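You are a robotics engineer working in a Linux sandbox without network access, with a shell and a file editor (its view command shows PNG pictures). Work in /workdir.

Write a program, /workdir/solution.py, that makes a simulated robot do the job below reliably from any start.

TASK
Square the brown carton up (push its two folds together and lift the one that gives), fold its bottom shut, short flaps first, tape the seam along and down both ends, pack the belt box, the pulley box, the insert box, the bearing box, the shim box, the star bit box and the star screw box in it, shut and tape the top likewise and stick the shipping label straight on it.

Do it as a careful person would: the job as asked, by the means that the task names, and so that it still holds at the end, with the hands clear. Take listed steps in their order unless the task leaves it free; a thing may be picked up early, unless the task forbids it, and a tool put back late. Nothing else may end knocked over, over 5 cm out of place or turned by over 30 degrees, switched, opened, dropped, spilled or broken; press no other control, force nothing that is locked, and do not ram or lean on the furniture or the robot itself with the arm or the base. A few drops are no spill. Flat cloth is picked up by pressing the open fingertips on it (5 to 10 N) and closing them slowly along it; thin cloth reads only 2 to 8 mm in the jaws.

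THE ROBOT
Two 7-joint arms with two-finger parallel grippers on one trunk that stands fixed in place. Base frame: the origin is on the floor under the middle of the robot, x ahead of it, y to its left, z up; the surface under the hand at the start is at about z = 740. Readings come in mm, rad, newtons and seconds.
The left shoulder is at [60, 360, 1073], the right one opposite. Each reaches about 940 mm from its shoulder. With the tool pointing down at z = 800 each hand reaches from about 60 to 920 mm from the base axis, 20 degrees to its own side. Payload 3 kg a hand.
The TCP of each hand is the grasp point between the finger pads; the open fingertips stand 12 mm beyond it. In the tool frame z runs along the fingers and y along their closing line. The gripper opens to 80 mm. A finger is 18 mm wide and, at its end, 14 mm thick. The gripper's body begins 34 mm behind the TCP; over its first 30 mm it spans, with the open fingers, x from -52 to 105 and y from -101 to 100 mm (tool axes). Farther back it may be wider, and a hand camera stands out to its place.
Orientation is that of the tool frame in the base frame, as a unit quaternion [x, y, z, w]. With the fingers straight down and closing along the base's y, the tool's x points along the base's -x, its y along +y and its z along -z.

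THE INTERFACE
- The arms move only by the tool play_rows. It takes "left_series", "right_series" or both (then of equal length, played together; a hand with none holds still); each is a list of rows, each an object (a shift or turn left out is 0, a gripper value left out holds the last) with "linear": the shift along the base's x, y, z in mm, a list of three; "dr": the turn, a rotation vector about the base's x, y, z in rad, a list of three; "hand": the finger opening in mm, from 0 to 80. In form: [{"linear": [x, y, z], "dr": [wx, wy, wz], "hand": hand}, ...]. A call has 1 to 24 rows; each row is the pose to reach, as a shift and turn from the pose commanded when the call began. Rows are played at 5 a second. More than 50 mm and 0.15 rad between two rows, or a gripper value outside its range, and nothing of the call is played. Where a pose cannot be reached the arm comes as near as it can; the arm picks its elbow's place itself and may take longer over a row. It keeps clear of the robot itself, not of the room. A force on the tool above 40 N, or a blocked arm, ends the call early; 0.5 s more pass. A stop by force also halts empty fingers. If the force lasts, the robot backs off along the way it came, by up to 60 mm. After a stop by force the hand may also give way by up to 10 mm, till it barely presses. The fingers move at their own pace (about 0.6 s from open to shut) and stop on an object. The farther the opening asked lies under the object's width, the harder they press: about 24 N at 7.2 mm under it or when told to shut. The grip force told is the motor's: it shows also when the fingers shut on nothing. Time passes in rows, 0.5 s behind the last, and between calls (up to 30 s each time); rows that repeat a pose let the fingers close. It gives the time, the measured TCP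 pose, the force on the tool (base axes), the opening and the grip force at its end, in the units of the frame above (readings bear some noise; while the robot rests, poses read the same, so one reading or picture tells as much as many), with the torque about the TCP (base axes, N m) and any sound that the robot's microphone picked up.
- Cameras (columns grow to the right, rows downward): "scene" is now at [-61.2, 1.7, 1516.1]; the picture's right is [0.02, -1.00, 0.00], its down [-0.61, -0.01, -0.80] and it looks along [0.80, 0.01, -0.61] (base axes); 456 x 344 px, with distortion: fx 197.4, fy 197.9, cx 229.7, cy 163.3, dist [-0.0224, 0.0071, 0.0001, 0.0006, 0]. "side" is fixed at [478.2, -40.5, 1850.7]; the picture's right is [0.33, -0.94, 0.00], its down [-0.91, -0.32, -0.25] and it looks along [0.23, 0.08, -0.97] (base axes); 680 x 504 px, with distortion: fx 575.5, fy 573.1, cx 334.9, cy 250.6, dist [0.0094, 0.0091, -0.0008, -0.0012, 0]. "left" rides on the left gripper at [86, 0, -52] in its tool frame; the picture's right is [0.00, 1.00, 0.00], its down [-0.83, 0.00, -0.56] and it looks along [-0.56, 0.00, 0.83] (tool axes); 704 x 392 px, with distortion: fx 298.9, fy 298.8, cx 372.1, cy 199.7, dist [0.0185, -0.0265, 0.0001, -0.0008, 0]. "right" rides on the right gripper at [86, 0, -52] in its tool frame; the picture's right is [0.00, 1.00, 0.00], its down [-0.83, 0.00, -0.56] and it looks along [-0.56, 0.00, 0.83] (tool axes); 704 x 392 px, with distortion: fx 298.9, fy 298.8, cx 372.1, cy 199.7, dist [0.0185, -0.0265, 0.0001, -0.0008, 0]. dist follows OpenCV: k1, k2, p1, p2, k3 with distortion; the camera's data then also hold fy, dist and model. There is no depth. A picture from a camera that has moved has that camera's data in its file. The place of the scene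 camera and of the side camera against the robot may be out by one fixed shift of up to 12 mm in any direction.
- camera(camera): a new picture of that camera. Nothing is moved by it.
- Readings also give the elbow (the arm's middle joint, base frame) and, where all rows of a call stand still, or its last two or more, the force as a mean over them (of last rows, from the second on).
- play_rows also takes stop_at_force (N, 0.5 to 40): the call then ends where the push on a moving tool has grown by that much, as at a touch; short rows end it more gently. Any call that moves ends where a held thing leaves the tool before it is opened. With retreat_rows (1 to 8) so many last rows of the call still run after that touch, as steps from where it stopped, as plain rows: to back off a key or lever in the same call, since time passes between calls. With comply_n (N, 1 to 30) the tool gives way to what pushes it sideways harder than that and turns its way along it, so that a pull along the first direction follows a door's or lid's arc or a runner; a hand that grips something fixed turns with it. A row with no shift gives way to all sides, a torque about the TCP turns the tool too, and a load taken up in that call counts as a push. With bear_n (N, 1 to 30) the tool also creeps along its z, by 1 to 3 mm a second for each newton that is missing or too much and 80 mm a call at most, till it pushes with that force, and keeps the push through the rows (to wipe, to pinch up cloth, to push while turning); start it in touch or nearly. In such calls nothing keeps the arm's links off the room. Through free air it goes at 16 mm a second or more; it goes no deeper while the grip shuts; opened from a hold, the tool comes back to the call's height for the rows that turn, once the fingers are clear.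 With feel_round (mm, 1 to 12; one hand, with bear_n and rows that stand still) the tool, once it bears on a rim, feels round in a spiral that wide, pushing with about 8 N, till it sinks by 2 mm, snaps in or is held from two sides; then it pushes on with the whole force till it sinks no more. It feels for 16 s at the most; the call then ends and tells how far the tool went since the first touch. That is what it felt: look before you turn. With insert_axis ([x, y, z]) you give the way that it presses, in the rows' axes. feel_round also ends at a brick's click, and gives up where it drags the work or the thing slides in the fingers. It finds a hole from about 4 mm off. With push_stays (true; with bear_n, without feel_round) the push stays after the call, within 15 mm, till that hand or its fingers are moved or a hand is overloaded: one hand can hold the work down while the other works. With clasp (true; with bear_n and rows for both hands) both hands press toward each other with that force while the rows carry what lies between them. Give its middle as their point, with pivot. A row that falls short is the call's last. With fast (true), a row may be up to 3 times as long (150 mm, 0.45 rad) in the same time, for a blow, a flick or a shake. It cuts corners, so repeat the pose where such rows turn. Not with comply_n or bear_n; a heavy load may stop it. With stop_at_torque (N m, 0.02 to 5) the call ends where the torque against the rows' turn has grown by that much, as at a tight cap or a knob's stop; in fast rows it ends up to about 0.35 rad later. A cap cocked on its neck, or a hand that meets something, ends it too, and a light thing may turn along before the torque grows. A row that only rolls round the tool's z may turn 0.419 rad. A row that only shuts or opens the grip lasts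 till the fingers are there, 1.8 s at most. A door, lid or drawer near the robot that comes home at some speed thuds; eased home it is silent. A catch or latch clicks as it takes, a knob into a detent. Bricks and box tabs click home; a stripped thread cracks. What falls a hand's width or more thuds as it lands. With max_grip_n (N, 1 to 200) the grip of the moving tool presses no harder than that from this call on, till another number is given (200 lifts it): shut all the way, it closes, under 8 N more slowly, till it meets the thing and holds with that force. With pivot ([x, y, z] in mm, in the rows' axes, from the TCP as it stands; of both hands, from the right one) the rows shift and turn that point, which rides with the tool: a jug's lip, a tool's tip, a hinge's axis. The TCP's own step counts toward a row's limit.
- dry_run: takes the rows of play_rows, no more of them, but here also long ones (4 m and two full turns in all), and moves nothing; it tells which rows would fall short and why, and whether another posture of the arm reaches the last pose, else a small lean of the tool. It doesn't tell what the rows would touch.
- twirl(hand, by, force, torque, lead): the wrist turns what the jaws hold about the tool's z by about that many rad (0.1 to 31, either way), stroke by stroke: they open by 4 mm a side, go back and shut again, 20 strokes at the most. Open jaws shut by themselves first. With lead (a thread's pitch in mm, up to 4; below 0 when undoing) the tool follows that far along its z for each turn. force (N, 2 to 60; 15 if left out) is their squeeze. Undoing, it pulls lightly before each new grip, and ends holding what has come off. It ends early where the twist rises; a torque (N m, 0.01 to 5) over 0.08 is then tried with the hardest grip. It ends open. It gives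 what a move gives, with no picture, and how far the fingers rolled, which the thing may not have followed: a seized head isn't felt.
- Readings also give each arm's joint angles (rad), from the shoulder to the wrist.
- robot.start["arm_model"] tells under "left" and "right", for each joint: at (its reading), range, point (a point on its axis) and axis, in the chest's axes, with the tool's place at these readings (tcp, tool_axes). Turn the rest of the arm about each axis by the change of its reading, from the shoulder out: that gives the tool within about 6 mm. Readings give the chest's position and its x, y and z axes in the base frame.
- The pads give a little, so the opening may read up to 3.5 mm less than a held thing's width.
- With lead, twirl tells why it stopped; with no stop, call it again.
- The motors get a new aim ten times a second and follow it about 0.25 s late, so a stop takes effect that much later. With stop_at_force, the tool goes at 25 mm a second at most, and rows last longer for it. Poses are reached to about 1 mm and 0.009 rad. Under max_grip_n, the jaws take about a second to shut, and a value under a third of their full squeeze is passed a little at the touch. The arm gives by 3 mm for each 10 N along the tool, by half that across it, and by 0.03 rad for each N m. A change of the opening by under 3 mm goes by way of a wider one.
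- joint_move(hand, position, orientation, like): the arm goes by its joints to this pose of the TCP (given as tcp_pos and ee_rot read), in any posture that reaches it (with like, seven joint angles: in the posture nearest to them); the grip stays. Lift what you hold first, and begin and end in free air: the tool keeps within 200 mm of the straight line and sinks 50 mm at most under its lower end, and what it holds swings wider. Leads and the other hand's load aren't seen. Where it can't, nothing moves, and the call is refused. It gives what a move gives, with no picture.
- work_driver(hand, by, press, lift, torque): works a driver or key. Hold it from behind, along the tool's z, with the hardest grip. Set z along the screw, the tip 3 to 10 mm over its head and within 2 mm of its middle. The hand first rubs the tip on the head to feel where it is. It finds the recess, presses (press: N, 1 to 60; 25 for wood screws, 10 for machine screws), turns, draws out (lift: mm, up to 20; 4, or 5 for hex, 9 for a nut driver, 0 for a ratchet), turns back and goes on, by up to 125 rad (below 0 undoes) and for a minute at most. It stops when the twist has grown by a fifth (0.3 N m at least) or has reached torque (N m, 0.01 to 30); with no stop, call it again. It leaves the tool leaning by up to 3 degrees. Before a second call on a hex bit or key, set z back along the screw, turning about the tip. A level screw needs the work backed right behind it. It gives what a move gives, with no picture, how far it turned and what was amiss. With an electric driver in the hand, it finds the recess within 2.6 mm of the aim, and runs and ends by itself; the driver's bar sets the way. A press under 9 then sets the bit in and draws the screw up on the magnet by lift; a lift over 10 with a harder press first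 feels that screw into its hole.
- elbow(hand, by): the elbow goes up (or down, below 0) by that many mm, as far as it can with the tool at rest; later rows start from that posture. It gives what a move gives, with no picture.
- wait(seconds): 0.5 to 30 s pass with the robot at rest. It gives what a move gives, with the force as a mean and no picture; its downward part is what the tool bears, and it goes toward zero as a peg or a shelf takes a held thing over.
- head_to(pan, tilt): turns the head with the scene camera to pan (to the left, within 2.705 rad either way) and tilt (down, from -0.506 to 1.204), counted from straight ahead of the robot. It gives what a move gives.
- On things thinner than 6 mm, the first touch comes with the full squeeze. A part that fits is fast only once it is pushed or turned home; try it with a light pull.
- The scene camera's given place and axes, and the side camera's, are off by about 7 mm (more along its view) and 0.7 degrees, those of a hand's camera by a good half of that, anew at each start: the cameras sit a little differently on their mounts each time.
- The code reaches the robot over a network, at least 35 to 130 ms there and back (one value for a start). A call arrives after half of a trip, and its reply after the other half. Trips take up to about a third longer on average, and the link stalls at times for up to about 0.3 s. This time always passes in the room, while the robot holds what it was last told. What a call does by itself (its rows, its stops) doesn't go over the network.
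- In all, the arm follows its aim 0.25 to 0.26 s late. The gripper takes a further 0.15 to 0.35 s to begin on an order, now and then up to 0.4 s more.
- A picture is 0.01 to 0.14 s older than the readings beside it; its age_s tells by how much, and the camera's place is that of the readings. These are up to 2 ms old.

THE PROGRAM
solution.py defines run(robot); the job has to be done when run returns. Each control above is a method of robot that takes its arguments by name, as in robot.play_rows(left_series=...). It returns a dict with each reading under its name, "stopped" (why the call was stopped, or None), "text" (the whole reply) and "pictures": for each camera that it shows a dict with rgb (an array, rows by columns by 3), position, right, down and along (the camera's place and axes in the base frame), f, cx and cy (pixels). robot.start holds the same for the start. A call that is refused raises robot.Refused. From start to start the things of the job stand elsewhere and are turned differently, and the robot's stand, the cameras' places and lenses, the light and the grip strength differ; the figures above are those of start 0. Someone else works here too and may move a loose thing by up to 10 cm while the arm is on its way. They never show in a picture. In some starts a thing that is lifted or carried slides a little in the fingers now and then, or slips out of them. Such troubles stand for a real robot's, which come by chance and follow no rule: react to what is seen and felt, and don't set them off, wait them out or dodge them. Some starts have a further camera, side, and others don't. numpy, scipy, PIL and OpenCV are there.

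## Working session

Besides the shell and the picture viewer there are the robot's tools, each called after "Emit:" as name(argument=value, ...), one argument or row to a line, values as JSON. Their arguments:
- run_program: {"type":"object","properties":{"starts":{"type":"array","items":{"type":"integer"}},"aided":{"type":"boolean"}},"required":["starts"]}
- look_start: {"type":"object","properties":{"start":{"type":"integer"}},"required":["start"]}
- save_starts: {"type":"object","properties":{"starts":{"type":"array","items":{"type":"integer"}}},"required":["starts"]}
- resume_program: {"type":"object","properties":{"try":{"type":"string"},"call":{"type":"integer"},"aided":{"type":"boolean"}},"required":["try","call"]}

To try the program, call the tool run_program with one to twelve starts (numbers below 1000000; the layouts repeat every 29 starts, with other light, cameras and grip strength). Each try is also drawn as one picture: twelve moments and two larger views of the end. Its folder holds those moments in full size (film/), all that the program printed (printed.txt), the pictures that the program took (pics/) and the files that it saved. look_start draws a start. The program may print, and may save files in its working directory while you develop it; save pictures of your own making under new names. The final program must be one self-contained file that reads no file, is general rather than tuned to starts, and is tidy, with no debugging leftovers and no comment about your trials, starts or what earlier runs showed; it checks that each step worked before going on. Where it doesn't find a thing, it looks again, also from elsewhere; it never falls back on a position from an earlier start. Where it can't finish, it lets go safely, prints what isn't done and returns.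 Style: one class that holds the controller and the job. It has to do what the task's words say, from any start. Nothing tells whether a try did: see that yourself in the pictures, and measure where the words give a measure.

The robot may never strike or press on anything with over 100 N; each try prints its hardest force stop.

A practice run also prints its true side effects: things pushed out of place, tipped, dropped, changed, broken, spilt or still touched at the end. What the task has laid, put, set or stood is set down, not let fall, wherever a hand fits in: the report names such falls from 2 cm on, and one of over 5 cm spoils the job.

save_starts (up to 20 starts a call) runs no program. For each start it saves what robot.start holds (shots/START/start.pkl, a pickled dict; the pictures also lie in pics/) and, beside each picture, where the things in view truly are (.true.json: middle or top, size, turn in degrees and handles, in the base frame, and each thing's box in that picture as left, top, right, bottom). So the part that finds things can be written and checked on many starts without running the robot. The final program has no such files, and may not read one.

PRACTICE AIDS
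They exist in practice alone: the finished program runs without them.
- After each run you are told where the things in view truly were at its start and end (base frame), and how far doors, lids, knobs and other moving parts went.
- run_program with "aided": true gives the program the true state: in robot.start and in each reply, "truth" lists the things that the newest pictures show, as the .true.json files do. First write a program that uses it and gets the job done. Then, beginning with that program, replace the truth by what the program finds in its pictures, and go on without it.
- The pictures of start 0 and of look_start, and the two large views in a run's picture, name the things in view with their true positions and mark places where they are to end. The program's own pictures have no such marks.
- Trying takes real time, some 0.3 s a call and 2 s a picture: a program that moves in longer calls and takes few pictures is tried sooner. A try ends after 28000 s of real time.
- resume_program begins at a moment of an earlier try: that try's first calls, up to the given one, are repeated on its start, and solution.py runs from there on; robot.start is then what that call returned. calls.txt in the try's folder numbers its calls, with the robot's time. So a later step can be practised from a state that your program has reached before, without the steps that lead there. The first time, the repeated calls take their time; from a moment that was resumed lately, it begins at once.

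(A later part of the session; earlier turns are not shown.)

Emit:
resume_program(
  try="114_start149",
  call=502,
)

```text
start 149: the program ran to its end; ended at 1398 s after 237 calls; force stops 1, the hardest at 41 N; side effects: pk gun on the floor; pk gun is still touched; picture: runs/120_start149/film.png
truly, at the start (base frame, mm): brown carton middle [711.0, 90.0, 742.0], turned -84.0 degrees; belt box middle [681.0, 300.0, 754.0], turned -77.0 degrees; brown carton inside top [667.0, 86.0, 823.0], turned -84.0 degrees; pulley box middle [803.0, 265.0, 755.0], turned -97.0 degrees; insert box middle [587.0, 284.0, 751.0], turned -77.0 degrees; bearing box middle [647.0, 447.0, 754.0], turned -102.0 degrees; shim box middle [878.0, 337.0, 750.0], turned -116.0 degrees; star bit box middle [851.0, 443.0, 750.0], turned -126.0 degrees; star screw box middle [714.0, 464.0, 751.0], turned -103.0 degrees; shipping label middle [724.0, -432.0, 815.0], turned -100.0 degrees; brown carton back bottom flap middle [636.0, -78.0, 751.0], turned to 0.0 degrees (shut 90.0, open 0.0); brown carton front bottom flap middle [620.0, 81.0, 742.0], turned to 0.0 degrees (shut 90.0, open 0.0); brown carton left bottom flap middle [621.0, 111.0, 748.0], turned to 0.0 degrees (shut 90.0, open 0.0); brown carton back wall middle [727.0, -69.0, 751.0], turned to 178.0 degrees (shut 90.0, open 0.0); brown carton left wall middle [708.0, 120.0, 748.0], turned to 2.0 degrees (shut 90.0, open 0.0); brown carton back top flap middle [818.0, -60.0, 751.0], turned to 0.0 degrees (shut 90.0, open 0.0)
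truly, at the end (base frame, mm): brown carton middle [655.0, -79.0, 792.0], turned 170.0 degrees; belt box middle [659.0, -32.0, 757.0], turned 80.0 degrees; brown carton inside top [670.0, 2.0, 748.0], turned 170.0 degrees; pulley box middle [673.0, 40.0, 759.0], turned -10.0 degrees; insert box middle [660.0, -36.0, 782.0], turned 80.0 degrees; bearing box middle [673.0, 36.0, 787.0], turned -100.0 degrees; shim box middle [662.0, -40.0, 803.0], turned 81.0 degrees; star bit box middle [672.0, 31.0, 811.0], turned -100.0 degrees; star screw box middle [660.0, -37.0, 824.0], turned 80.0 degrees; shipping label middle [724.0, -432.0, 815.0], turned -100.0 degrees; label feeder middle [750.0, -436.0, 777.0], turned -100.0 degrees; brown carton front top flap middle [662.0, -39.0, 843.0], turned to 90.1 degrees (shut 90.0, open 0.0); brown carton back top flap middle [673.0, 43.0, 843.0], turned to 90.1 degrees (shut 90.0, open 0.0); brown carton right top flap middle [598.0, 16.0, 839.0], turned to 89.8 degrees (shut 90.0, open 0.0); brown carton back wall middle [680.0, 83.0, 792.0], turned to 91.6 degrees (shut 90.0, open 0.0); brown carton right wall middle [558.0, 22.0, 792.0], turned to 88.4 degrees (shut 90.0, open 0.0)
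truly, parts that move: brown carton back bottom flap turns from 90 (shut) to 0 (open) degrees: 0 at the start, -43.7 to 90.3 on the way, 90 at the end; brown carton front bottom flap turns from 90 (shut) to 0 (open) degrees: 0 at the start, -41.5 to 90.3 on the way, 90 at the end; brown carton left bottom flap turns from 90 (shut) to 0 (open) degrees: 0 at the start, -6.2 to 95.4 on the way, 89.7 at the end; brown carton back wall turns from 90 (shut) to 0 (open) degrees: 178 at the start, 45 to 178 on the way, 91.6 at the end; brown carton left wall turns from 90 (shut) to 0 (open) degrees: 2 at the start, 2 to 135 on the way, 88.4 at the end; brown carton back top flap turns from 90 (shut) to 0 (open) degrees: 0 at the start, -87.8 to 90.3 on the way, 90.1 at the end; brown carton left top flap turns from 90 (shut) to 0 (open) degrees: 0 at the start, -37.1 to 95.6 on the way, 89.8 at the end; brown carton front top flap turns from 90 (shut) to 0 (open) degrees: 0 at the start, -89 to 90.3 on the way, 90.1 at the end
drop out 1.6
   gun v72 [ 588.2 -246.3  769.3  355.9   -1.5   -1.4] 0 #534
  gun FAIL stopped in row 5 (right hand): the held thing left the tool; the commanded pose is now the [('restore_gun', 1016), ('move_fallen_gun', 1033), ('dangle_gun', 1060), ('go', 289), ('move', 260)] #540
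   gun v75 [ 582.6 -162.9  771.     1.5  -22.9  269.1] 0 #551
  #555 tip_over:374 ['stopped in row 3 (right hand): the force on the tool passed its limit at 41 N (the readings are from after the stop); the commanded pose is now the measured one']
  gun FAIL stopped in row 3 (right hand): the force on the tool passed its limit at 41 N (the reading [('restore_gun', 1016), ('move_fallen_gun', 1030), ('<genexpr>', 1031), ('tip_over', 374), ('go', 289), ('move', 260)] #555
   gun v78 [ 584.5 -212.9  771.4    4.6  -22.6  268.9] 0 #569
   gun v81 [ 587.2 -294.7  768.5  354.6   -1.5    0.2] 0 #583
   gun v84 [ 662.7 -261.5  768.3    1.9   -1.5    0.3] 0 #602
  ok @607
drop out 2.3
   gun v92 [ 586.6 -173.4  767.6  347.9   -1.8    1.2] 0 #637
   gun v95 [ 583.8 -211.4  769.6  348.5   -1.8   -1.3] 0 #655
   gun v98 [ 663.3 -260.5  768.1    2.1   -1.6    0.1] 0 #674
  ok @679
drop back 0.3
   gun v106 [543.3 -81.  756.9 343.9  -4.4 178.4] 0 #709
  #713 dangle_gun:1052 ['heard: thud, thud', 'stopped in row 17 (right hand): the held thing left the tool; the commanded pose is now the measured one']
  gun FAIL stopped in row 17 (right hand): the held thing left the tool; the commanded pose is now th [('restore_gun', 1016), ('move_fallen_gun', 1033), ('dangle_gun', 1052), ('go', 289), ('move', 260)] #713
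   gun v109 None 0 #726
  gun FAIL the fallen tape gun was not found [('restore_gun', 1010)] #726
   gun v112 None 0 #737
  gun FAIL the fallen tape gun was not found [('restore_gun', 1010)] #737
GIVE UP
```

```bash
cd /workdir && ls && wc -l dev/main.py && sed -n 335,420p dev/main.py
```

```text
dev
pics
runs
shots
solution.py
start0
tmp
1516 dev/main.py
        return meets.any()

    def has_room(self, hand, pose, stretch=-5):
        """Whether the arm reaches this pose without meeting anything."""
        position, axes = pose
        wrist = position - WRIST * axes[:, 2]
        arm = SHOULDERS[hand] - wrist
        forearm = wrist + np.linspace(0, 0.4, 6)[:, None, None] * arm + FOREARM_UNDERSIDE
        body = np.r_[position + HAND_BODY @ axes.T, forearm.reshape(-1, 3)]
        return np.linalg.norm(arm) < WRIST_REACH + stretch and body[:, 2].min() > TABLE + 5 and not self.in_the_way(body)

    def slide(self, hand, top, way, force):
        """Slides a thing along way with the shut fingertips, which bear on its top with this force."""
        leans = (rot(rot(Z, toward) @ Y, -lean) @ down(-yaw * SIDES[hand])
                 for lean in (0, 15, 30, 45, 60) for toward in range(0, 360, 30) for yaw in (90, 45, 135, 0))
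        poses = ((top - FINGERTIP * axes[:, 2], axes) for axes in leans)
        pose = next((pose for pose in poses if all(self.has_room(hand, shifted(pose, by))
                                                   for by in (0, way, 130 * Z - 120 * pose[1][:, 2]))), None)
        self.require(pose, "what fell lies out of reach")
        self.go(hand, (*shifted(backed(pose, 120), 130 * Z), 0), backed(pose, 120), backed(pose, 50))
        if self.go(hand, shifted(pose, -1.5 * force * Z), touch=3):
            self.press(hand, force)
            self.go(hand, shifted(self.aim[hand], way), touch=15)
        self.go(hand, backed(self.aim[hand], 120), shifted(backed(self.aim[hand], 120), 130 * Z))

    def tip_over(self, hand, edge, push, yaw):
        """Rolls a thing onto its side with the shut fingertips, which bear on its top just behind the leading edge.

        Tells whether the hand had room for that."""
        height = edge[2] - TABLE
        arc = [edge - height * Z + rot(np.cross(Z, push), angle) @ (height * Z - 6 * push) for angle in range(0, 51, 5)]
        for lean in (0, 15, -15, 30, -30):
            axes = rot(push, lean) @ down(yaw)
            overhang = np.abs(push @ axes) @ (FINGER_HALF_WIDTH, FINGER_THICKNESS, 0) * push - FINGERTIP * axes[:, 2]
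            poses = [(point + overhang, axes) for point in arc]
            if all(self.has_room(hand, shifted(pose, rise * Z)) for pose in (poses[0], poses[-1]) for rise in (0, 45, 90)):
                self.go(hand, (*shifted(poses[0], 200 * Z), 0), shifted(poses[0], 20 * Z))
                if self.go(hand, shifted(poses[0], -8 * Z), step=2, touch=2):
                    sunk = self.aim[hand][0][2] - poses[0][0][2] - 2
                    self.go(hand, *[shifted(pose, sunk * Z) for pose in poses], step=4)
                self.go(hand, shifted(self.aim[hand], 200 * Z))
                return True
        return False

    def note_loss(self):
        if self.held and len(self.held[0]) == 1:
            self.dropped.update(self.held[0])
        self.held = None

    def put_back(self):
        """Takes what is held back along its way, lowers it till it stands and lets go of it."""
        if not self.held:
            return
        hands, way = self.held
        if way:
            self.rise(*hands, height=way[0][0][2])
            self.go(*hands, *way, step=25)
        self.move(**{hand: [shifted(self.aim[hand], -Z * (25 if way else 150))] for hand in hands}, step=4, touch=4)
        self.fingers(min(self.gap(hands[0]) + 25, 80), *hands)
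        self.held = None
        if way:
            self.rise(*hands)

    @staticmethod
    def require(condition, complaint):
        if not condition:
            raise RuntimeError(complaint)

    # ----- vision -----

    def look(self, hand):
        """A hand camera's picture, undistorted and white-balanced on the table, with the fingers masked."""
        self.wait()
        picture = self.robot.camera(camera=hand)["pictures"][hand]
        return self.develop(picture, hand, self.pose(hand), self.gap(hand))

    def develop(self, picture, hand, pose, gap):
        lens = np.array([[picture["f"], 0, picture["cx"]], [0, picture.get("fy", picture["f"]), picture["cy"]], [0, 0, 1]])
        bend = np.array(picture.get("dist", np.zeros(5)), float)
        rgb = cv2.undistort(picture["rgb"].astype(np.float32), lens, bend)
        view = {"hand": HANDS.index(hand), "origin": np.array(picture["position"]), "lens": lens,
                "axes": np.c_[picture["right"], picture["down"], picture["along"]]}
        fingers = [np.r_[cuboid(*pose, (-11, 11), side * (gap / 2 + np.array([-2, 17])), (-10, 13)),
                         cuboid(*pose, (-13, 13), side * (gap / 2 + np.array([-2, 32])), (-40, -22))] for side in (1, -1)]
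        hidden = silhouette(self.project(view, np.array(fingers)), rgb.shape[:2]) | (rgb.max(axis=2) < 1)
        view["free"] = cv2.erode(1 - hidden.astype(np.float32), np.ones((9, 9)), borderValue=0)
```

```bash
cd /workdir && sed -n 900,1140p dev/main.py
```

```text
        def fold(hand, index, end):
            start = min(self.flaps[index], 0) - 20
            self.go(hand, (*backed(flap(index, start), 105), 0), flap(index, start))
            self.go(hand, *[flap(index, angle) for angle in np.linspace(start, end, 9)], step=8)

        def keeper(height):
            return self.at(0, -50, self.hinge + height), down(self.yaw + 90), 80

        self.both(((self.at(0, 260, self.hinge + 150), down(self.yaw - 90), 0), keeper(130)))
        self.go("right", keeper(70))
        self.go("right", keeper(6), step=8)
        fold("left", 2, 88)
        self.go("left", flap(2, 75))
        self.go("right", keeper(120))
        fold("right", 3, 75)
        self.both((flap(2, 95), flap(3, 95)), step=8)
        self.wait(10)
        self.both(*[(flap(2, angle), flap(3, angle)) for angle in (70, 45, 25)], step=20)
        self.both([shifted(self.aim[hand], (-20, 60 * side, 100)) for hand, side in zip(HANDS, (1, -1))])
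        self.flaps[:] = 80, 80, 50, 50

    def shut_short_flaps(self):
        self.watch()
        if max(self.flaps[2:]) > -8:
            self.spread_long_flaps(45, 0.5)
            self.watch()
        self.fold_short_flaps()
        self.watch()
        self.require(min(self.flaps[:2]) > 20, "a short flap did not stay folded")

    def shut_long_flaps(self):
        self.fold_long_flaps()
        self.watch()
        self.require(min(self.flaps) > 20, "a flap did not stay folded")

    def open_top(self):
        """Bends the top flaps outward, so that the hand can reach in."""
        self.watch()
        if self.flaps[0] > -35:
            self.spread_short_flaps()
            self.watch()
        if max(self.flaps[2:]) > -35:
            self.spread_long_flaps(90, 8)
            self.watch()
        self.require(max(self.flaps[[0, 2, 3]]) < -30, "the top flaps did not stay open")

    # ----- tape -----

    @staticmethod
    def on_handle(place, ahead=51):
        return np.r_[place[:2], 768] + ahead * rot(Z, place[2]) @ X, down(place[2], 10)

    def grip_handle(self, grip):
        """Grips the handle of the lying gun; tells whether the hand had room to get there."""
        self.go("right", (*shifted(grip, 50 * Z), 70), shifted(grip, 40 * Z))
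        if not self.reach("right", grip):
            self.go("right", shifted(grip, 50 * Z))
            return False
        self.fingers(0, "right")
        self.require(19 < self.gap("right") < 25, "the gun's handle is not in the fingers")
        return True

    def take_gun(self):
        """Picks the gun up close to its head; with too little room there, it is first drawn back by its handle's end."""
        stands = [(np.array(place, float), down(yaw, 20), 70) for place, yaw in
                  (((640, -270, 1000), 0), ((600, -380, 1050), 20), ((620, -200, 1080), -20))]
        self.go("right", (np.array([620.0, -280, TRAVEL]), down(40)))
        place = self.home_in("right", stands, "tape gun", self.find_gun, self.on_handle)
        if not self.grip_handle(self.on_handle(place)):
            self.require(self.grip_handle(self.on_handle(place, -15)), "the fingers did not pass round the gun's handle")
            place[0] -= 35
            self.go("right", self.on_handle(place, -15), step=6)
            self.fingers(70, "right")
            self.rise("right", height=820)
            self.require(self.grip_handle(self.on_handle(place)), "the hand has no room beside the gun's head")
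        self.gun_home = self.gun_home or tuple(place)
        self.gun_seat = rot(Y, -10)
        self.held = ("right",), self.gun_way(self.gun_home)[::-1]
        self.go("right", *self.gun_way(place)[1:], step=25)
        self.measure_gun()

    def gun_way(self, place):
        """From the table to where the gun stands on its head. Its weight would twist it in the pads while it lies flat,
        so its head stays low till it is tipped up and on edge."""
        position, axes = self.on_handle(place)
        rear, left, _ = (axes @ rot(Y, -10)).T
        return [(position + rise, rot(left, pitch) @ rot(rear, -roll) @ axes)
                for rise, pitch, roll in (((0, 0, 15), 0, 0), ((-15, 0, 135), 28, 40), ((-25, 0, 185), 42, 62))]

    def tail_grip(self, tail, yaw):
        """A grip on the end of the gun's handle that keeps the hand off the gun and leaves room to lift it, or None."""
        ahead = rot(Z, yaw) @ X
        for tilt in (0, 15, -15, 30, -30, 45):
            for facing in wrap(yaw + np.array([0, 180]), 80):
                grip = tail, down(facing, tilt)
                body = HAND_BODY @ grip[1].T
                if (abs(facing - 80) < 125 and body[body @ ahead > 0, 2].min() > 20 and self.has_room("right", grip)
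                        and self.has_room("right", shifted(grip, 175 * ahead + 300 * Z))):
                    return grip
        return None

    def restore_gun(self):
        """Brings a gun that has slipped out of the fingers back to where it lay, hub up."""
        if "right" not in self.dropped:
            return
        stands = [(np.array(place, float), down(yaw, 10), 80) for place, yaw in
                  (((740, -400, 1100), 80), ((680, -200, 1100), -30), ((680, -300, 1120), 40))]
        for _ in range(7):
            views = self.survey("right", stands)
            values, self.feeder = self.find_fallen_gun(views), self.find_label(views[0], LABEL_HEIGHT)
            self.require(values is not None, "the fallen tape gun was not found")
            home = np.linalg.norm(values[:2] - self.gun_home[:2]) < 35 and abs(wrap(values[3] - self.gun_home[2])) < 20
            if home and gun_axes(values)[2, 2] > 0.9:
                self.dropped.remove("right")
                self.watch()
                return
            self.move_fallen_gun(values)
        raise RuntimeError("the fallen tape gun could not be put right")

    def move_fallen_gun(self, values):
        """Tips the gun over if it stands on edge; else picks it up, or slides it to where there is room for that."""
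        ahead, _, hub = gun_axes(values).T
        roll, tail = values[:3] + gun_axes(values) @ ROLL, values[:3] - 48 * ahead
        along, across, _ = (roll - self.centre) @ rot(Z, self.yaw)
        grip, on_edge = self.tail_grip(tail, values[3]), abs(hub[2]) < 0.7
        top = roll + (54 if on_edge else 28) * Z
        if along > HALF_LONG and across > -110:
            self.slide("right", top, self.at(along, -150, roll[2]) - roll, 14)
        elif on_edge:
            pushes = [sign * np.r_[hub[:2], 0] / np.linalg.norm(hub[:2]) for sign in (-1, 1)]
            if not any(not self.in_the_way(fallen_gun_shape(values).reshape(-1, 3) + 110 * push)
                       and self.tip_over("right", top + 24 * push, push, wrap(values[3], 80)) for push in pushes):
                self.slide("right", top, np.r_[GUN_SPOT + (60, -20) - roll[:2], 0], 8)
        elif not (grip and self.dangle_gun(grip, values)):
            parts = fallen_gun_shape(values).reshape(-1, 3)
            ways = sorted(np.mgrid[590:800:15, -450:-190:15, 0:1].reshape(3, -1).T - roll * (1, 1, 0), key=np.linalg.norm)
            way = next((way for way in ways if np.linalg.norm(way) > 25 and not self.in_the_way(parts + way)
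                        and all(self.tail_grip(tail + way + 10 * slack, values[3]) for slack in (X, -X, Y, -Y))), None)
            self.require(way is not None, "the hand has no room at the fallen tape gun")
            self.slide("right", top, way, 14)

    def dangle_gun(self, grip, values):
        """Lets the gun hang from a light grip on its handle's end, turns its hub ahead and lays it down where it belongs.

        Tells whether the hand got to that grip."""
        self.go("right", (*shifted(backed(grip, 100), 200 * Z), 60), backed(grip, 100), backed(grip, 50))
        if not self.reach("right", grip):
            self.go("right", backed(grip, 100), shifted(backed(grip, 100), 200 * Z))
            return False
        self.fingers(0, "right", most=10)
        self.require(19 < self.gap("right") < 30, "the gun's handle is not in the fingers")
        ahead, spot = rot(Z, values[3]) @ X, np.r_[GUN_SPOT, TABLE + 325]
        self.go("right", *[(grip[0] + 175 * (1 - cos(angle)) * ahead + 300 * sin(angle) * Z, grip[1])
                           for angle in range(15, 91, 15)], step=20)
        start = wrap(np.degrees(np.arctan2(*grip[1][1::-1, 1])) - 90, 80)
        end = wrap(start - values[3] + self.gun_home[2] + 180 * (gun_axes(values)[2, 2] < 0), 80)
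        ahead, left, _ = rot(Z, self.gun_home[2]).T
        home, axes = np.r_[self.gun_home[:2], 0] - 48 * ahead, rot(left, -25) @ down(end)
        over = home + 170 * ahead + spot[2] * Z
        self.go("right", *[(spot, down(yaw)) for yaw in np.linspace(start, end, 4)], (over, axes), step=15, turn=5)
        self.require(self.go("right", (over - 60 * Z, axes), step=4, touch=2), "the gun does not hang from the fingers")
        length = self.aim["right"][0][2] - TABLE
        self.go("right", *[(home + (170 - length * sin(angle)) * ahead + (TABLE + length * cos(angle)) * Z, axes)
                           for angle in range(5, 41, 5)], (home + 770 * Z, axes), step=10)
        self.fingers(60, "right")
        self.rise("right")
        return True

    def measure_gun(self):
        """Finds how the gun sits in the fingers: the handle's two edges in the picture meet where it points."""
        view = self.look("right")
        mask = cv2.morphologyEx((colour_map(view, "handle") > 0.5).astype(np.uint8), cv2.MORPH_OPEN, np.ones((15, 15)))
        _, labels, stats, _ = cv2.connectedComponentsWithStats(mask[20:250])
        self.require(len(stats) > 1 and stats[1:, cv2.CC_STAT_AREA].max() > 10000,
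                     "the gun's handle is not before the camera")
        handle = labels == 1 + np.argmax(stats[1:, cv2.CC_STAT_AREA])
        planes = []
        for columns in (np.argmax(handle, axis=1), handle.shape[1] - 1 - np.argmax(handle[:, ::-1], axis=1)):
            edge = np.c_[columns, np.arange(20, 250)].astype(np.float32)
            dx, dy, x, y = cv2.fitLine(edge, cv2.DIST_WELSCH, 0, 0.01, 0.01).ravel()
            planes.append(view["lens"].T @ np.cross((x, y, 1), (dx, dy, 0)))
        rear = self.pose("right")[1].T @ self.camera_pose(view)[1] @ np.cross(*planes)
        rear *= np.sign(rear[0]) / np.linalg.norm(rear)
        self.require(rear[0] > cos(25), "the gun has turned in the fingers")
        self.gun_seat = frame(np.cross(rear, Y) / np.linalg.norm(np.cross(rear, Y)), rear)

    def gun_pose(self, spot, lean):
        """The pose that puts the roller's axle at spot (along the seam, over the shut face), the handle leaning by lean."""
        axis, side = self.t * cos(lean) - Z * sin(lean), self.t * sin(lean) + Z * cos(lean)
        position = self.at(spot[0], 0, self.face + spot[1]) - self.gun_length * axis + 37 * side
        return position, np.c_[-axis, side, np.cross(side, axis)] @ self.gun_seat.T

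    def lead_roller(self, *stages):
        """Leads the roller through stages of (spot, lean) and gives the force on it."""
        poses = [self.gun_pose(*stage) for stage in stages]
        self.go("right", *poses, *poses[-1:] * 3, step=6, turn=4)
        return (self.force("right") - self.gun_load) @ np.c_[self.t, Z]

    def roll(self, spot, facing, force):
        """Rolls on to spot, where the carton faces that way, and corrects the path till the roller bears with this force.

        The gun points at the carton, so that the force does not prise the fingers open."""
        normal = np.array([cos(facing), sin(facing)])
        self.roller = spot, facing
        for _ in range(10):
            felt = self.lead_roller((spot + self.roller_shift - 0.42 * force * normal, 170 - facing))
            excess = felt @ normal - force
            if -0.25 * force < excess < 0.6 * force:
                return
            self.roller_shift += normal * np.clip(0.4 * excess, -3, 4)
            self.require(np.abs(self.roller_shift).max() < 15, "the roller lost the carton")

    def fingertips(self, along, across, push, tilt):
        """Poses over a spot of the shut face, by height, in which the hand leans away from push."""
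        finger = push * sin(tilt) - Z * cos(tilt)
        return lambda height: (self.at(along, across, self.face + height) - FINGERTIP * finger, frame(finger, -push))

    def start_tape(self):
        """Presses the tape's end on the far wall and rolls it up over the edge."""
        self.go("right", shifted(self.gun_pose((170, -50), 72), -110 * self.s), self.gun_pose((160, -37), 77),
                self.gun_pose((142, -37), 77), step=25)
        self.measure_gun()
        self.wait(2)
        self.gun_load, self.roller = self.force("right"), ((126, -37), 0)
        self.taping = self.parted = False
        along, seated = 134.0, self.gap("right")
        while not self.taping and along > 100 and self.gap("right") < seated + 3:
            along -= 1.5
            self.require(self.lead_roller(((along, -37), 77))[0] < 12, "the gun met something at the far end")
        self.lead_roller(*[((along - inward, height), lean) for inward, height, lean in
                           ((1, -28, 69), (2, -18, 62), (3, -3, 60), (5, 7, 62), (10, 14, 70), (17, 15, 80))])
        self.require(self.taping, "the tape did not stick to the far end")
        return along - 17

    def tape_seam(self):
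        """Draws tape up the far end, along the seam and down the near end while the left hand keeps the flaps flat."""
        seam = self.fingertips(-20, 0, self.t, 30)
        self.go("left", (*seam(105), 70), seam(55))
        self.go("left", seam(12), (*seam(9), 30), seam(0), step=6)
        self.press("left", 15)
        self.gun_length, self.roller_shift = 179.0, np.zeros(2)
```

```bash
cd /workdir && sed -n 1,335p dev/main.py
```

```text
"""Erects a slotted carton, packs seven small boxes in it, tapes it shut and labels it.

Lengths are in mm, angles in degrees, forces in N, all in the base frame. A pose is (position, axes).
The carton's own axes are t (along its seam, away from the robot), s (across it, to the left) and up.
Its four flaps are listed near, far, left, right; a flap's angle is 0 upright and 90 folded shut.
"""
import cv2
import numpy as np
from scipy.spatial.transform import Rotation

X, Y, Z = np.eye(3)
HANDS = ("left", "right")
SIDES = {"left": 1, "right": -1}
SHOULDERS = {hand: np.array([60.0, 360.0 * side, 1073.0]) for hand, side in SIDES.items()}
FINGERTIP, FINGER_HALF_WIDTH, FINGER_THICKNESS = 12.0, 9.0, 14.0
WRIST, WRIST_REACH = 207.0, 785.0
HAND_BODY = np.hstack([part.reshape(3, -1) for part in (
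    np.mgrid[-21:21:2j, -101:101:9j, -103:-34:3j], np.mgrid[-52:110:6j, -30:30:3j, -84:-44:2j],
    np.mgrid[-45:45:3j, -45:45:3j, -250:-110:5j])]).T
FOREARM_UNDERSIDE = ((0, -125, -38), (0, -60, -65), (0, 0, -80), (0, 60, -65), (0, 125, -38))
# Postures that keep the left forearm off the open flaps and the right one off the left wrist.
ELBOW_OUT = {"left": (-0.7, 0.7, 0.9, 1.4, -0.55, 1.55, -0.9), "right": (-0.6, 0.3, 1.05, 1.85, -0.3, 1.15, -0.8)}
TABLE, TABLE_EDGE, TRAVEL = 740.0, 540.0, 1100.0

HALF_LONG, HALF_SHORT, HALF_WALL, FLAP, BOARD = 110.0, 80.0, 50.5, 80.0, 3.6
HINGE_INVERTED, HINGE_UPRIGHT = 921.5, 844.0
FACE_INVERTED, FACE_UPRIGHT = 925.0, 845.0
SQUARING_SPOT = np.array([606.0, 85.0, -90.0])
GUN_SPOT = np.array([670.0, -270.0])
ROLL, ROLLER = np.array([125.0, 27.0, 0.0]), np.array([228.0, -37.0, 0.0])
LABEL_SIZE, LABEL_HEIGHT = (114.0, 76.0), 815.0

# name, colour, size, place across the carton, tilt of the hand, most depth of the grip under the box's top
BOXES = (("belt box", "black", (80, 44, 28), -32, 30, 0),
         ("pulley box", "green", (54, 54, 30), 44, 30, 0),
         ("insert box", "blue", (62, 42, 22), -36, 25, 4),
         ("bearing box", "yellow", (44, 44, 28), 42, 25, 6),
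         ("shim box", "white", (58, 38, 20), -37, 25, 3),
         ("star bit box", "orange", (70, 28, 20), 38, 25, 3),
         ("star screw box", "red", (52, 34, 22), -37, 25, 5))

# Ranges of hue, saturation and brightness, with the grey of the table counted as white of brightness 1.
COLOURS = {"card": ((21, 43), (0.24, 0.90), (0.12, 9)),
           "red": ((-18, 14), (0.33, 1.10), (0.25, 9)),
           "handle": ((-18, 14), (0.33, 1.10), (-1, 9)),
           "orange": ((13, 30), (0.38, 1.10), (0.40, 9)),
           "yellow": ((39, 62), (0.45, 1.10), (0.40, 9)),
           "green": ((90, 175), (0.19, 1.10), (0.20, 9)),
           "blue": ((195, 250), (0.27, 1.10), (0.30, 9)),
           "black": ((-99, 399), (-1, 0.25), (-1, 0.85)),
           "white": ((-99, 399), (-1, 0.16), (1.20, 9))}
COLOUR_BLEND = (8.0, 0.2, 0.3)


def sin(angle):
    return np.sin(np.radians(angle))


def cos(angle):
    return np.cos(np.radians(angle))


def wrap(angle, middle=0.0, period=360.0):
    return (angle - middle + period / 2) % period - period / 2 + middle


def rot(axis, angle):
    return Rotation.from_rotvec(np.radians(angle) * axis).as_matrix()


def frame(z, x):
    """Tool axes with the fingers along z and the camera's side as near to x as may be."""
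    x = x - z * (x @ z)
    x = x / np.linalg.norm(x)
    return np.c_[x, np.cross(z, x), z]


def down(yaw, tilt=0.0):
    """Tool axes for a hand that points down and whose camera looks out along the yaw."""
    return rot(Z, yaw) @ frame(-Z, -X) @ rot(Y, tilt)


def shifted(pose, by):
    return pose[0] + by, pose[1]


def backed(pose, by):
    return pose[0] - by * pose[1][:, 2], pose[1]


def cuboid(origin, axes, xs, ys, zs):
    return origin + np.array([(x, y, z) for x in xs for y in ys for z in zs]) @ axes.T


def carton_shape(centre, axes, skew, upper=(0, 0, 0, 0), lower=0):
    """Walls and flaps of a carton whose corners stand at the angle skew."""
    t, s, up = axes.T
    side, out = t * cos(skew) + s * sin(skew), s * cos(skew) - t * sin(skew)
    walls = ((-HALF_LONG * t, side, out), (HALF_LONG * t, side, -out),
             (HALF_SHORT * side, t, s), (-HALF_SHORT * side, t, -s))
    plates = []
    for index, (offset, along, normal) in enumerate(walls):
        half, hinge = (HALF_SHORT, HALF_WALL - BOARD) if index < 2 else (HALF_LONG, HALF_WALL)
        plates.append(cuboid(centre + offset, np.c_[along, normal, up], (-half, half), (0, BOARD), (-hinge, hinge)))
        for end, angle in ((up, upper[index]), (-up, lower)):
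            flap = np.c_[along, normal * cos(angle) + end * sin(angle), end * cos(angle) - normal * sin(angle)]
            plates.append(cuboid(centre + offset + hinge * end, flap, (-half, half), (0, BOARD), (0, FLAP)))
    return np.array(plates)


def lying_frame(x, y, yaw, skew):
    """Centre and axes of a carton that lies on a long wall whose middle is at x, y."""
    t = rot(Z, yaw) @ X
    centre = np.array([x, y, TABLE + BOARD]) + HALF_SHORT * (t * cos(skew) + Z * sin(skew))
    return centre, np.c_[t, Z, np.cross(t, Z)]


def lying_shape(values):
    return carton_shape(*lying_frame(*values), values[3])


def gun_shape(values):
    """The red parts of the tape gun: the handle, whose middle is at x, y, and the hub of the roll."""
    origin, axes = np.array([values[0], values[1], 0.0]), rot(Z, values[2])
    handle = cuboid(origin, axes, (-64.5, 64.5), (-11, 11), (754, 782))
    turns = np.arange(0, 360, 15)
    hub = np.c_[125 + 37 * cos(turns), 27 + 37 * sin(turns), np.full(len(turns), 794.0)]
    return np.array([np.tile(handle, (3, 1)), origin + hub @ axes.T])


def gun_axes(values):
    return rot(Z, values[3]) @ rot(Y, values[4]) @ rot(X, values[5])


def fallen_gun_shape(values):
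    """Handle, roll and roller of a gun that lies anyhow: x, y and z of the handle's middle, then yaw, pitch and roll.

    Upside down, the gun's plate hides half of the roll."""
    turns, axes = np.arange(32) * 22.5, gun_axes(values)
    roll, roller = (centre + np.c_[radius * cos(turns), radius * sin(turns), np.repeat((-24, 24), 16)]
                    for centre, radius in ((ROLL, 54), (ROLLER, 13)))
    if axes[2, 2] < -0.7:
        roll[:, 1] = np.maximum(roll[:, 1], ROLL[1] + 5)
    handle = np.tile(cuboid(0, np.eye(3), (-64.5, 64.5), (-11, 11), (-14, 14)), (4, 1))
    return values[:3] + np.array([handle, roll, roller]) @ axes.T


def block_shape(values, length, width, heights):
    origin = np.array([values[0], values[1], 0.0])
    return cuboid(origin, rot(Z, values[2]), (-length / 2, length / 2), (-width / 2, width / 2), heights)[None]


def silhouette(outline, size):
    mask = np.zeros(size, np.uint8)
    for corners in np.round(np.clip(outline, -3000, 3000) * 16).astype(np.int32):
        cv2.fillConvexPoly(mask, cv2.convexHull(corners), 1, shift=4)
    return mask


def sample(image, points):
    points = points.astype(np.float32)
    return cv2.remap(image, points[..., 0], points[..., 1], cv2.INTER_LINEAR)


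def colour_map(view, colour):
    """How surely each pixel has this colour, from 0 to 1; small print is filled in."""
    low, high = np.array(COLOURS[colour], np.float32).T
    margin = np.minimum(view["hsv"] - low, high - view["hsv"]) / np.array(COLOUR_BLEND, np.float32)
    likeness = np.clip(0.5 + margin.min(axis=2), 0, 1)
    return cv2.GaussianBlur(cv2.morphologyEx(likeness, cv2.MORPH_CLOSE, np.ones((5, 5))), (0, 0), 0.8)


def edge_marks(view, likeness, outline, reach):
    """Points along a model's silhouette, and for each how far out the edge lies in the picture."""
    ends, shares = [], []
    for body, corners in enumerate(outline):
        hull = cv2.convexHull(corners.astype(np.float32), returnPoints=False).ravel()
        for a, b in zip(hull, np.roll(hull, -1)):
            count = int(min(np.linalg.norm(corners[a] - corners[b]) / 3, 300) + 0.5)
            ends += [(body * len(corners) + a, body * len(corners) + b)] * count
            shares += list((np.arange(count) + 0.5) / max(count, 1))
    if not ends:
        return None
    ends, shares = np.array(ends), np.array(shares)[:, None]
    first, last = outline.reshape(-1, 2)[ends.T]
    points = first + shares * (last - first)
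    normals = (last - first)[:, ::-1] * (1, -1) / np.linalg.norm(last - first, axis=1, keepdims=True)
    covered = silhouette(outline, likeness.shape).astype(np.float32)
    keep = (sample(covered, (points + 2 * normals)[None])[0] < 0.3) & (sample(view["free"], points[None])[0] > 0.99)
    if not keep.any():
        return None
    ends, shares, points, normals = ends[keep], shares[keep], points[keep], normals[keep]
    offsets = np.arange(-reach - 1.5, reach + 1.6, 0.5)
    profile = sample(likeness, points[:, None] + offsets[:, None] * normals[:, None])
    fall = profile[:, :-4] - profile[:, 4:]
    best = 1 + np.argmax(fall[:, 1:-1] - 0.3 * np.abs(offsets[3:-3]) / reach, axis=1)
    before, peak, after = (fall[np.arange(len(best)), best + k] for k in (-1, 0, 1))
    found = offsets[2 + best] + np.clip(0.25 * (after - before) / np.maximum(2 * peak - before - after, 1e-6), -0.5, 0.5)
    return ends, shares, normals, points + found[:, None] * normals, peak > 0.25


class Packer:
    """Drives the two arms through the job and checks each step with the hand cameras and the force readings."""

    def __init__(self, robot):
        self.robot = robot
        self.troubles = RuntimeError, robot.Refused
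        self.reading = robot.start
        self.aim = {hand: self.pose(hand) for hand in HANDS}
        self.mounts = np.zeros((2, 6))
        self.white = {}
        self.held, self.dropped, self.attempt = None, set(), 0
        self.lying = None
        self.centre, self.yaw, self.t, self.s = np.zeros(3), 0.0, X, Y
        self.hinge, self.face = HINGE_INVERTED, FACE_INVERTED
        self.flaps = np.zeros(4)
        self.stacks = {1: TABLE + 4, -1: TABLE + 4}
        self.gun_seat, self.gun_load, self.gun_length = np.eye(3), np.zeros(3), 179.0
        self.roller, self.roller_shift = None, np.zeros(2)
        self.gun_home = self.feeder = None
        self.taping = self.parted = self.taped = False

    # ----- motion -----

    def pose(self, hand):
        return np.array(self.reading[hand + "_tcp_pos"]), Rotation.from_quat(self.reading[hand + "_ee_rot"]).as_matrix()

    def gap(self, hand):
        return self.reading[hand + "_finger_gap"]

    def force(self, hand):
        return np.array(self.reading.get(hand + "_mean force", self.reading[hand + "_contact_force"]))

    def listen(self):
        """Tape rips as it comes off the roll and snaps as it parts."""
        for line in self.reading["text"].splitlines():
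            for sound in line.replace(",", " ").split() if line.startswith("heard") else ():
                if sound in ("rip", "snap"):
                    self.taping, self.parted = sound == "rip", self.parted or sound == "snap"

    def wait(self, seconds=0.5):
        self.reading = self.robot.wait(seconds=seconds)

    def move(self, step=40.0, turn=8.0, touch=None, **paths):
        """Leads the named hands through lists of (position, axes[, opening]); tells whether a touch ended it."""
        rows = {hand: [] for hand in paths}
        for goals in zip(*paths.values()):
            legs = []
            for hand, goal in zip(paths, goals):
                start = rows[hand][-1] if rows[hand] else self.aim[hand]
                legs.append((hand, start, goal[0] - start[0],
                             Rotation.from_matrix(goal[1] @ start[1].T).as_rotvec(), goal[2:]))
            count = int(np.ceil(max(max(np.linalg.norm(leg[2]) / step, np.degrees(np.linalg.norm(leg[3])) / turn, 1)
                                    for leg in legs)))
            for hand, start, shift, swing, opening in legs:
                for share in np.arange(1, count + 1) / count:
                    rows[hand].append((start[0] + share * shift,
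                                       Rotation.from_rotvec(share * swing).as_matrix() @ start[1], *opening))
        for first in range(0, max(map(len, rows.values())), 24):
            if self.play({hand: rows[hand][first:first + 24] for hand in rows}, touch):
                return True
        return False

    def play(self, rows, touch=None, **arguments):
        if touch:
            arguments["stop_at_force"] = touch
        for hand, series in rows.items():
            position, axes = self.aim[hand]
            arguments[hand + "_series"] = [
                {"linear": (row[0] - position).tolist(), "dr": Rotation.from_matrix(row[1] @ axes.T).as_rotvec().tolist(),
                 **({"hand": float(row[2])} if len(row) > 2 else {})} for row in series]
        self.reading = self.robot.play_rows(**arguments)
        self.listen()
        stopped = self.reading["stopped"]
        short = [hand for hand in rows if np.linalg.norm(self.pose(hand)[0] - rows[hand][-1][0]) > 25]
        cut = stopped or short or "out of reach" in self.reading["text"]
        for hand in rows:
            self.aim[hand] = self.pose(hand) if cut else rows[hand][-1][:2]
        if stopped and "left the tool" in stopped:
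            self.note_loss()
            raise RuntimeError(stopped)
        if stopped and not touch:
            raise RuntimeError(stopped)
        if short and not stopped:
            raise RuntimeError("the %s hand did not reach its pose" % short[0])
        return bool(stopped)

    def go(self, hand, *goals, **options):
        return self.move(**{hand: goals}, **options)

    def reach(self, hand, goal, force=5.0):
        """Feels its way to a pose; tells whether it got there, or as good as there."""
        if self.go(hand, goal, touch=force):
            self.go(hand, backed(self.aim[hand], 2))
        return np.linalg.norm(self.aim[hand][0] - goal[0]) < 6

    def both(self, *pairs, **options):
        return self.move(left=[pair[0] for pair in pairs], right=[pair[1] for pair in pairs], **options)

    def fingers(self, opening, *hands, most=200):
        self.play({hand: [(*self.aim[hand], opening)] * 3 for hand in hands}, max_grip_n=most)

    def swing(self, hand, pose, like):
        self.reading = self.robot.joint_move(hand=hand, position=pose[0].tolist(), like=list(like),
                                             orientation=Rotation.from_matrix(pose[1]).as_quat().tolist())
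        self.aim[hand] = self.pose(hand)
        self.require(not self.reading["stopped"], self.reading["stopped"])

    def press(self, hand, force):
        """Lowers a hand that touches, or nearly, till it bears down with this force."""
        for _ in range(7):
            self.go(hand, *[self.aim[hand]] * 3)
            missing = force - self.force(hand)[2]
            if abs(missing) < 2:
                return
            self.go(hand, shifted(self.aim[hand], -Z * np.clip(0.45 * missing, -4, 5)))
        self.require(missing < force / 2, "the %s hand found nothing to press on" % hand)

    def rise(self, *hands, height=TRAVEL):
        self.move(**{hand: [shifted(self.aim[hand], Z * max(height - self.aim[hand][0][2], 0))] for hand in hands})

    def park(self, *hands):
        for hand in hands or HANDS:
            self.swing(hand, (np.array([560.0, 330 * SIDES[hand], TRAVEL]), down(-40 * SIDES[hand])),
                       (0, -0.2, 0, 2.3, 0, 1, 0))

    def in_the_way(self, points, margin=15):
        """Whether any of these points comes near the standing carton or the label's feeder."""
        along, across, height = np.abs((points - self.centre) @ rot(Z, self.yaw)).T
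        wide = margin + np.clip(height - self.hinge + 10, 0, 70) * (min(self.flaps) < -10)
        top = self.hinge + 10 + FLAP * np.where(across > HALF_SHORT + 15, cos(self.flaps[2:]).max(), cos(self.flaps).max())
        meets = (along < HALF_LONG + wide) & (across < HALF_SHORT + wide) & (height < top)
        if self.feeder is not None:
            meets |= (np.abs(points[:, :2] - self.feeder[:2]).max(axis=1) < 60 + margin) & (height < LABEL_HEIGHT + 8)
        return meets.any()
```

```bash
cd /workdir && ls runs | tail -5; ls runs/*120*; cat dev/x6.py; cat runs/*120*/printed.txt | head -60; cat dev/lg.py
```

```text
116_start146
117_start146
118_start146
119_start146
120_start149
runs/111_start120:
calls.txt
film
film.png
joints.txt
log.txt
pics
printed.txt
solution.py
state00.pkl
state01.pkl
state02.pkl
state03.pkl
state04.pkl
state05.pkl
state06.pkl
state07.pkl
state08.pkl
state09.pkl
state10.pkl
state100.pkl
state11.pkl
state12.pkl
state13.pkl
state14.pkl
state15.pkl
state16.pkl
state17.pkl
v001.pkl
v002.pkl
v003.pkl
v004.pkl
v005.pkl
v006.pkl
v007.pkl
v008.pkl
v009.pkl
v010.pkl
v011.pkl
v012.pkl
v013.pkl
v014.pkl
v015.pkl
v016.pkl
v017.pkl
v018.pkl
v019.pkl
v020.pkl
v021.pkl
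v022.pkl
v023.pkl
v024.pkl
v025.pkl
v026.pkl
v027.pkl
v028.pkl
v029.pkl
v030.pkl
v031.pkl
v032.pkl
v033.pkl
v034.pkl
v035.pkl
v036.pkl
v037.pkl
v038.pkl
v039.pkl
v040.pkl
v041.pkl
v042.pkl
v043.pkl
v044.pkl
v045.pkl
v046.pkl
v047.pkl
v048.pkl
v049.pkl
v050.pkl
v051.pkl
v052.pkl
v053.pkl
v054.pkl
v055.pkl
v056.pkl
v057.pkl
v058.pkl
v059.pkl
v060.pkl
v061.pkl
v062.pkl
v063.pkl
v064.pkl
v065.pkl
v066.pkl
v067.pkl
v068.pkl
v069.pkl
v070.pkl
v071.pkl
v072.pkl

runs/120_start149:
calls.txt
film
film.png
joints.txt
log.txt
pics
printed.txt
solution.py
v067.pkl
v068.pkl
v069.pkl
v070.pkl
v071.pkl
v072.pkl
v073.pkl
v074.pkl
v075.pkl
v076.pkl
v077.pkl
v078.pkl
v079.pkl
v080.pkl
v081.pkl
v082.pkl
v083.pkl
v084.pkl
v085.pkl
v086.pkl
v087.pkl
v088.pkl
v089.pkl
v090.pkl
v091.pkl
v092.pkl
v093.pkl
v094.pkl
v095.pkl
v096.pkl
v097.pkl
v098.pkl
v099.pkl
v100.pkl
v101.pkl
v102.pkl
v103.pkl
v104.pkl
v105.pkl
v106.pkl
v107.pkl
v108.pkl
v109.pkl
v110.pkl
v111.pkl
v112.pkl

def drop(s,phase,u):
    s.take_gun(); way=s.gun_way(s.gun_home)
    if phase=='out': W=way
    if phase=='out' and u>2: W=[way[2],shifted(s.gun_pose((170,-50),72),-110*s.s),s.gun_pose((160,-37),77)]; u-=2
    elif phase=='out': W=way[::-1]; u=2-u
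    if phase=='back': W=[way[2],shifted(s.gun_pose((0,35),55),-170*s.s),s.gun_pose((-175,35),65)]
    i=int(u); a,b=W[i],W[i+1]; f=u-i
    end=(a[0]+f*(b[0]-a[0]),Rotation.from_rotvec(f*Rotation.from_matrix(b[1]@a[1].T).as_rotvec()).as_matrix()@a[1])
    s.go('right',*W[:i+1],end,step=25)
    try: s.fingers(40,'right')
    except Exception as e: print(e)
    s.note_loss(); s.wait(2); s.let_go()
def run(robot):
    s = Dev(Proxy(robot)); s.stage=4; s.attempt=0; vars(s).update(pickle.loads(STATE)); s.aim={h:s.pose(h) for h in HANDS}
    s.park()
    for phase,u in DROPS:
        if phase: print('drop',phase,u); drop(s,phase,u)
        else: s.dropped.add('right')
        for k in range(3):
            try: s.restore_gun(); break
            except s.troubles as e: s.let_go()
        else: print('GIVE UP'); return
        print('  ok @%d'%(s.robot.n+BASE))
DROPS=[('out',1.6),('out',2.3),('back',0.3),('out',2.55),('back',0.75),('out',2.8),('back',1.3),('out',3.0)]
0@0 1@53 2@74 3@101 4@119 5@203 6@226 7@254 8@274 9@293 10@313 11@332 12@355 13@374 14@394 15@411 16@431 17@509 FAIL the label Refused('it found no way there; nothing moved') [('stick_label', 1385), ('lay_label', 1369), ('park', 319), ('swing', 299), ('f', 1463), ('call', 67)] #538
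again 17@543 The carton is packed, taped and labelled.
100@574
drop out 1.6
   gun v72 [ 588.2 -246.3  769.3  355.9   -1.5   -1.4] 0 #534
  gun FAIL stopped in row 5 (right hand): the held thing left the tool; the commanded pose is now the [('restore_gun', 1016), ('move_fallen_gun', 1033), ('dangle_gun', 1060), ('go', 289), ('move', 260)] #540
   gun v75 [ 582.6 -162.9  771.     1.5  -22.9  269.1] 0 #551
  #555 tip_over:374 ['stopped in row 3 (right hand): the force on the tool passed its limit at 41 N (the readings are from after the stop); the commanded pose is now the measured one']
  gun FAIL stopped in row 3 (right hand): the force on the tool passed its limit at 41 N (the reading [('restore_gun', 1016), ('move_fallen_gun', 1030), ('<genexpr>', 1031), ('tip_over', 374), ('go', 289), ('move', 260)] #555
   gun v78 [ 584.5 -212.9  771.4    4.6  -22.6  268.9] 0 #569
   gun v81 [ 587.2 -294.7  768.5  354.6   -1.5    0.2] 0 #583
   gun v84 [ 662.7 -261.5  768.3    1.9   -1.5    0.3] 0 #602
  ok @607
drop out 2.3
   gun v92 [ 586.6 -173.4  767.6  347.9   -1.8    1.2] 0 #637
   gun v95 [ 583.8 -211.4  769.6  348.5   -1.8   -1.3] 0 #655
   gun v98 [ 663.3 -260.5  768.1    2.1   -1.6    0.1] 0 #674
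  ok @679
drop back 0.3
   gun v106 [543.3 -81.  756.9 343.9  -4.4 178.4] 0 #709
  #713 dangle_gun:1052 ['heard: thud, thud', 'stopped in row 17 (right hand): the held thing left the tool; the commanded pose is now the measured one']
  gun FAIL stopped in row 17 (right hand): the held thing left the tool; the commanded pose is now th [('restore_gun', 1016), ('move_fallen_gun', 1033), ('dangle_gun', 1052), ('go', 289), ('move', 260)] #713
   gun v109 None 0 #726
  gun FAIL the fallen tape gun was not found [('restore_gun', 1010)] #726
   gun v112 None 0 #737
  gun FAIL the fallen tape gun was not found [('restore_gun', 1010)] #737
GIVE UP
import sys,glob,re
r=sys.argv[1].split(':'); d=glob.glob('/workdir/runs/%03d_start%s'%(int(r[0]),r[1] if r[1:] else '*'))[0]; pat=sys.argv[2]; hand=sys.argv[3] if len(sys.argv)>3 else 'b'
for l in open(d+'/log.txt'):
    if re.search(pat,l):
        l=re.sub(r'\[ +','[',re.sub(r' +',' ',l.rstrip()))
        if '|' in l:
            a,b=l.split('|',1); i=a.index('[')
            l={'r':a[:i]+b,'l':a+(b[b.index("['"):] if "['" in b else ''),'b':l}[hand]
        print(l[:190])
```

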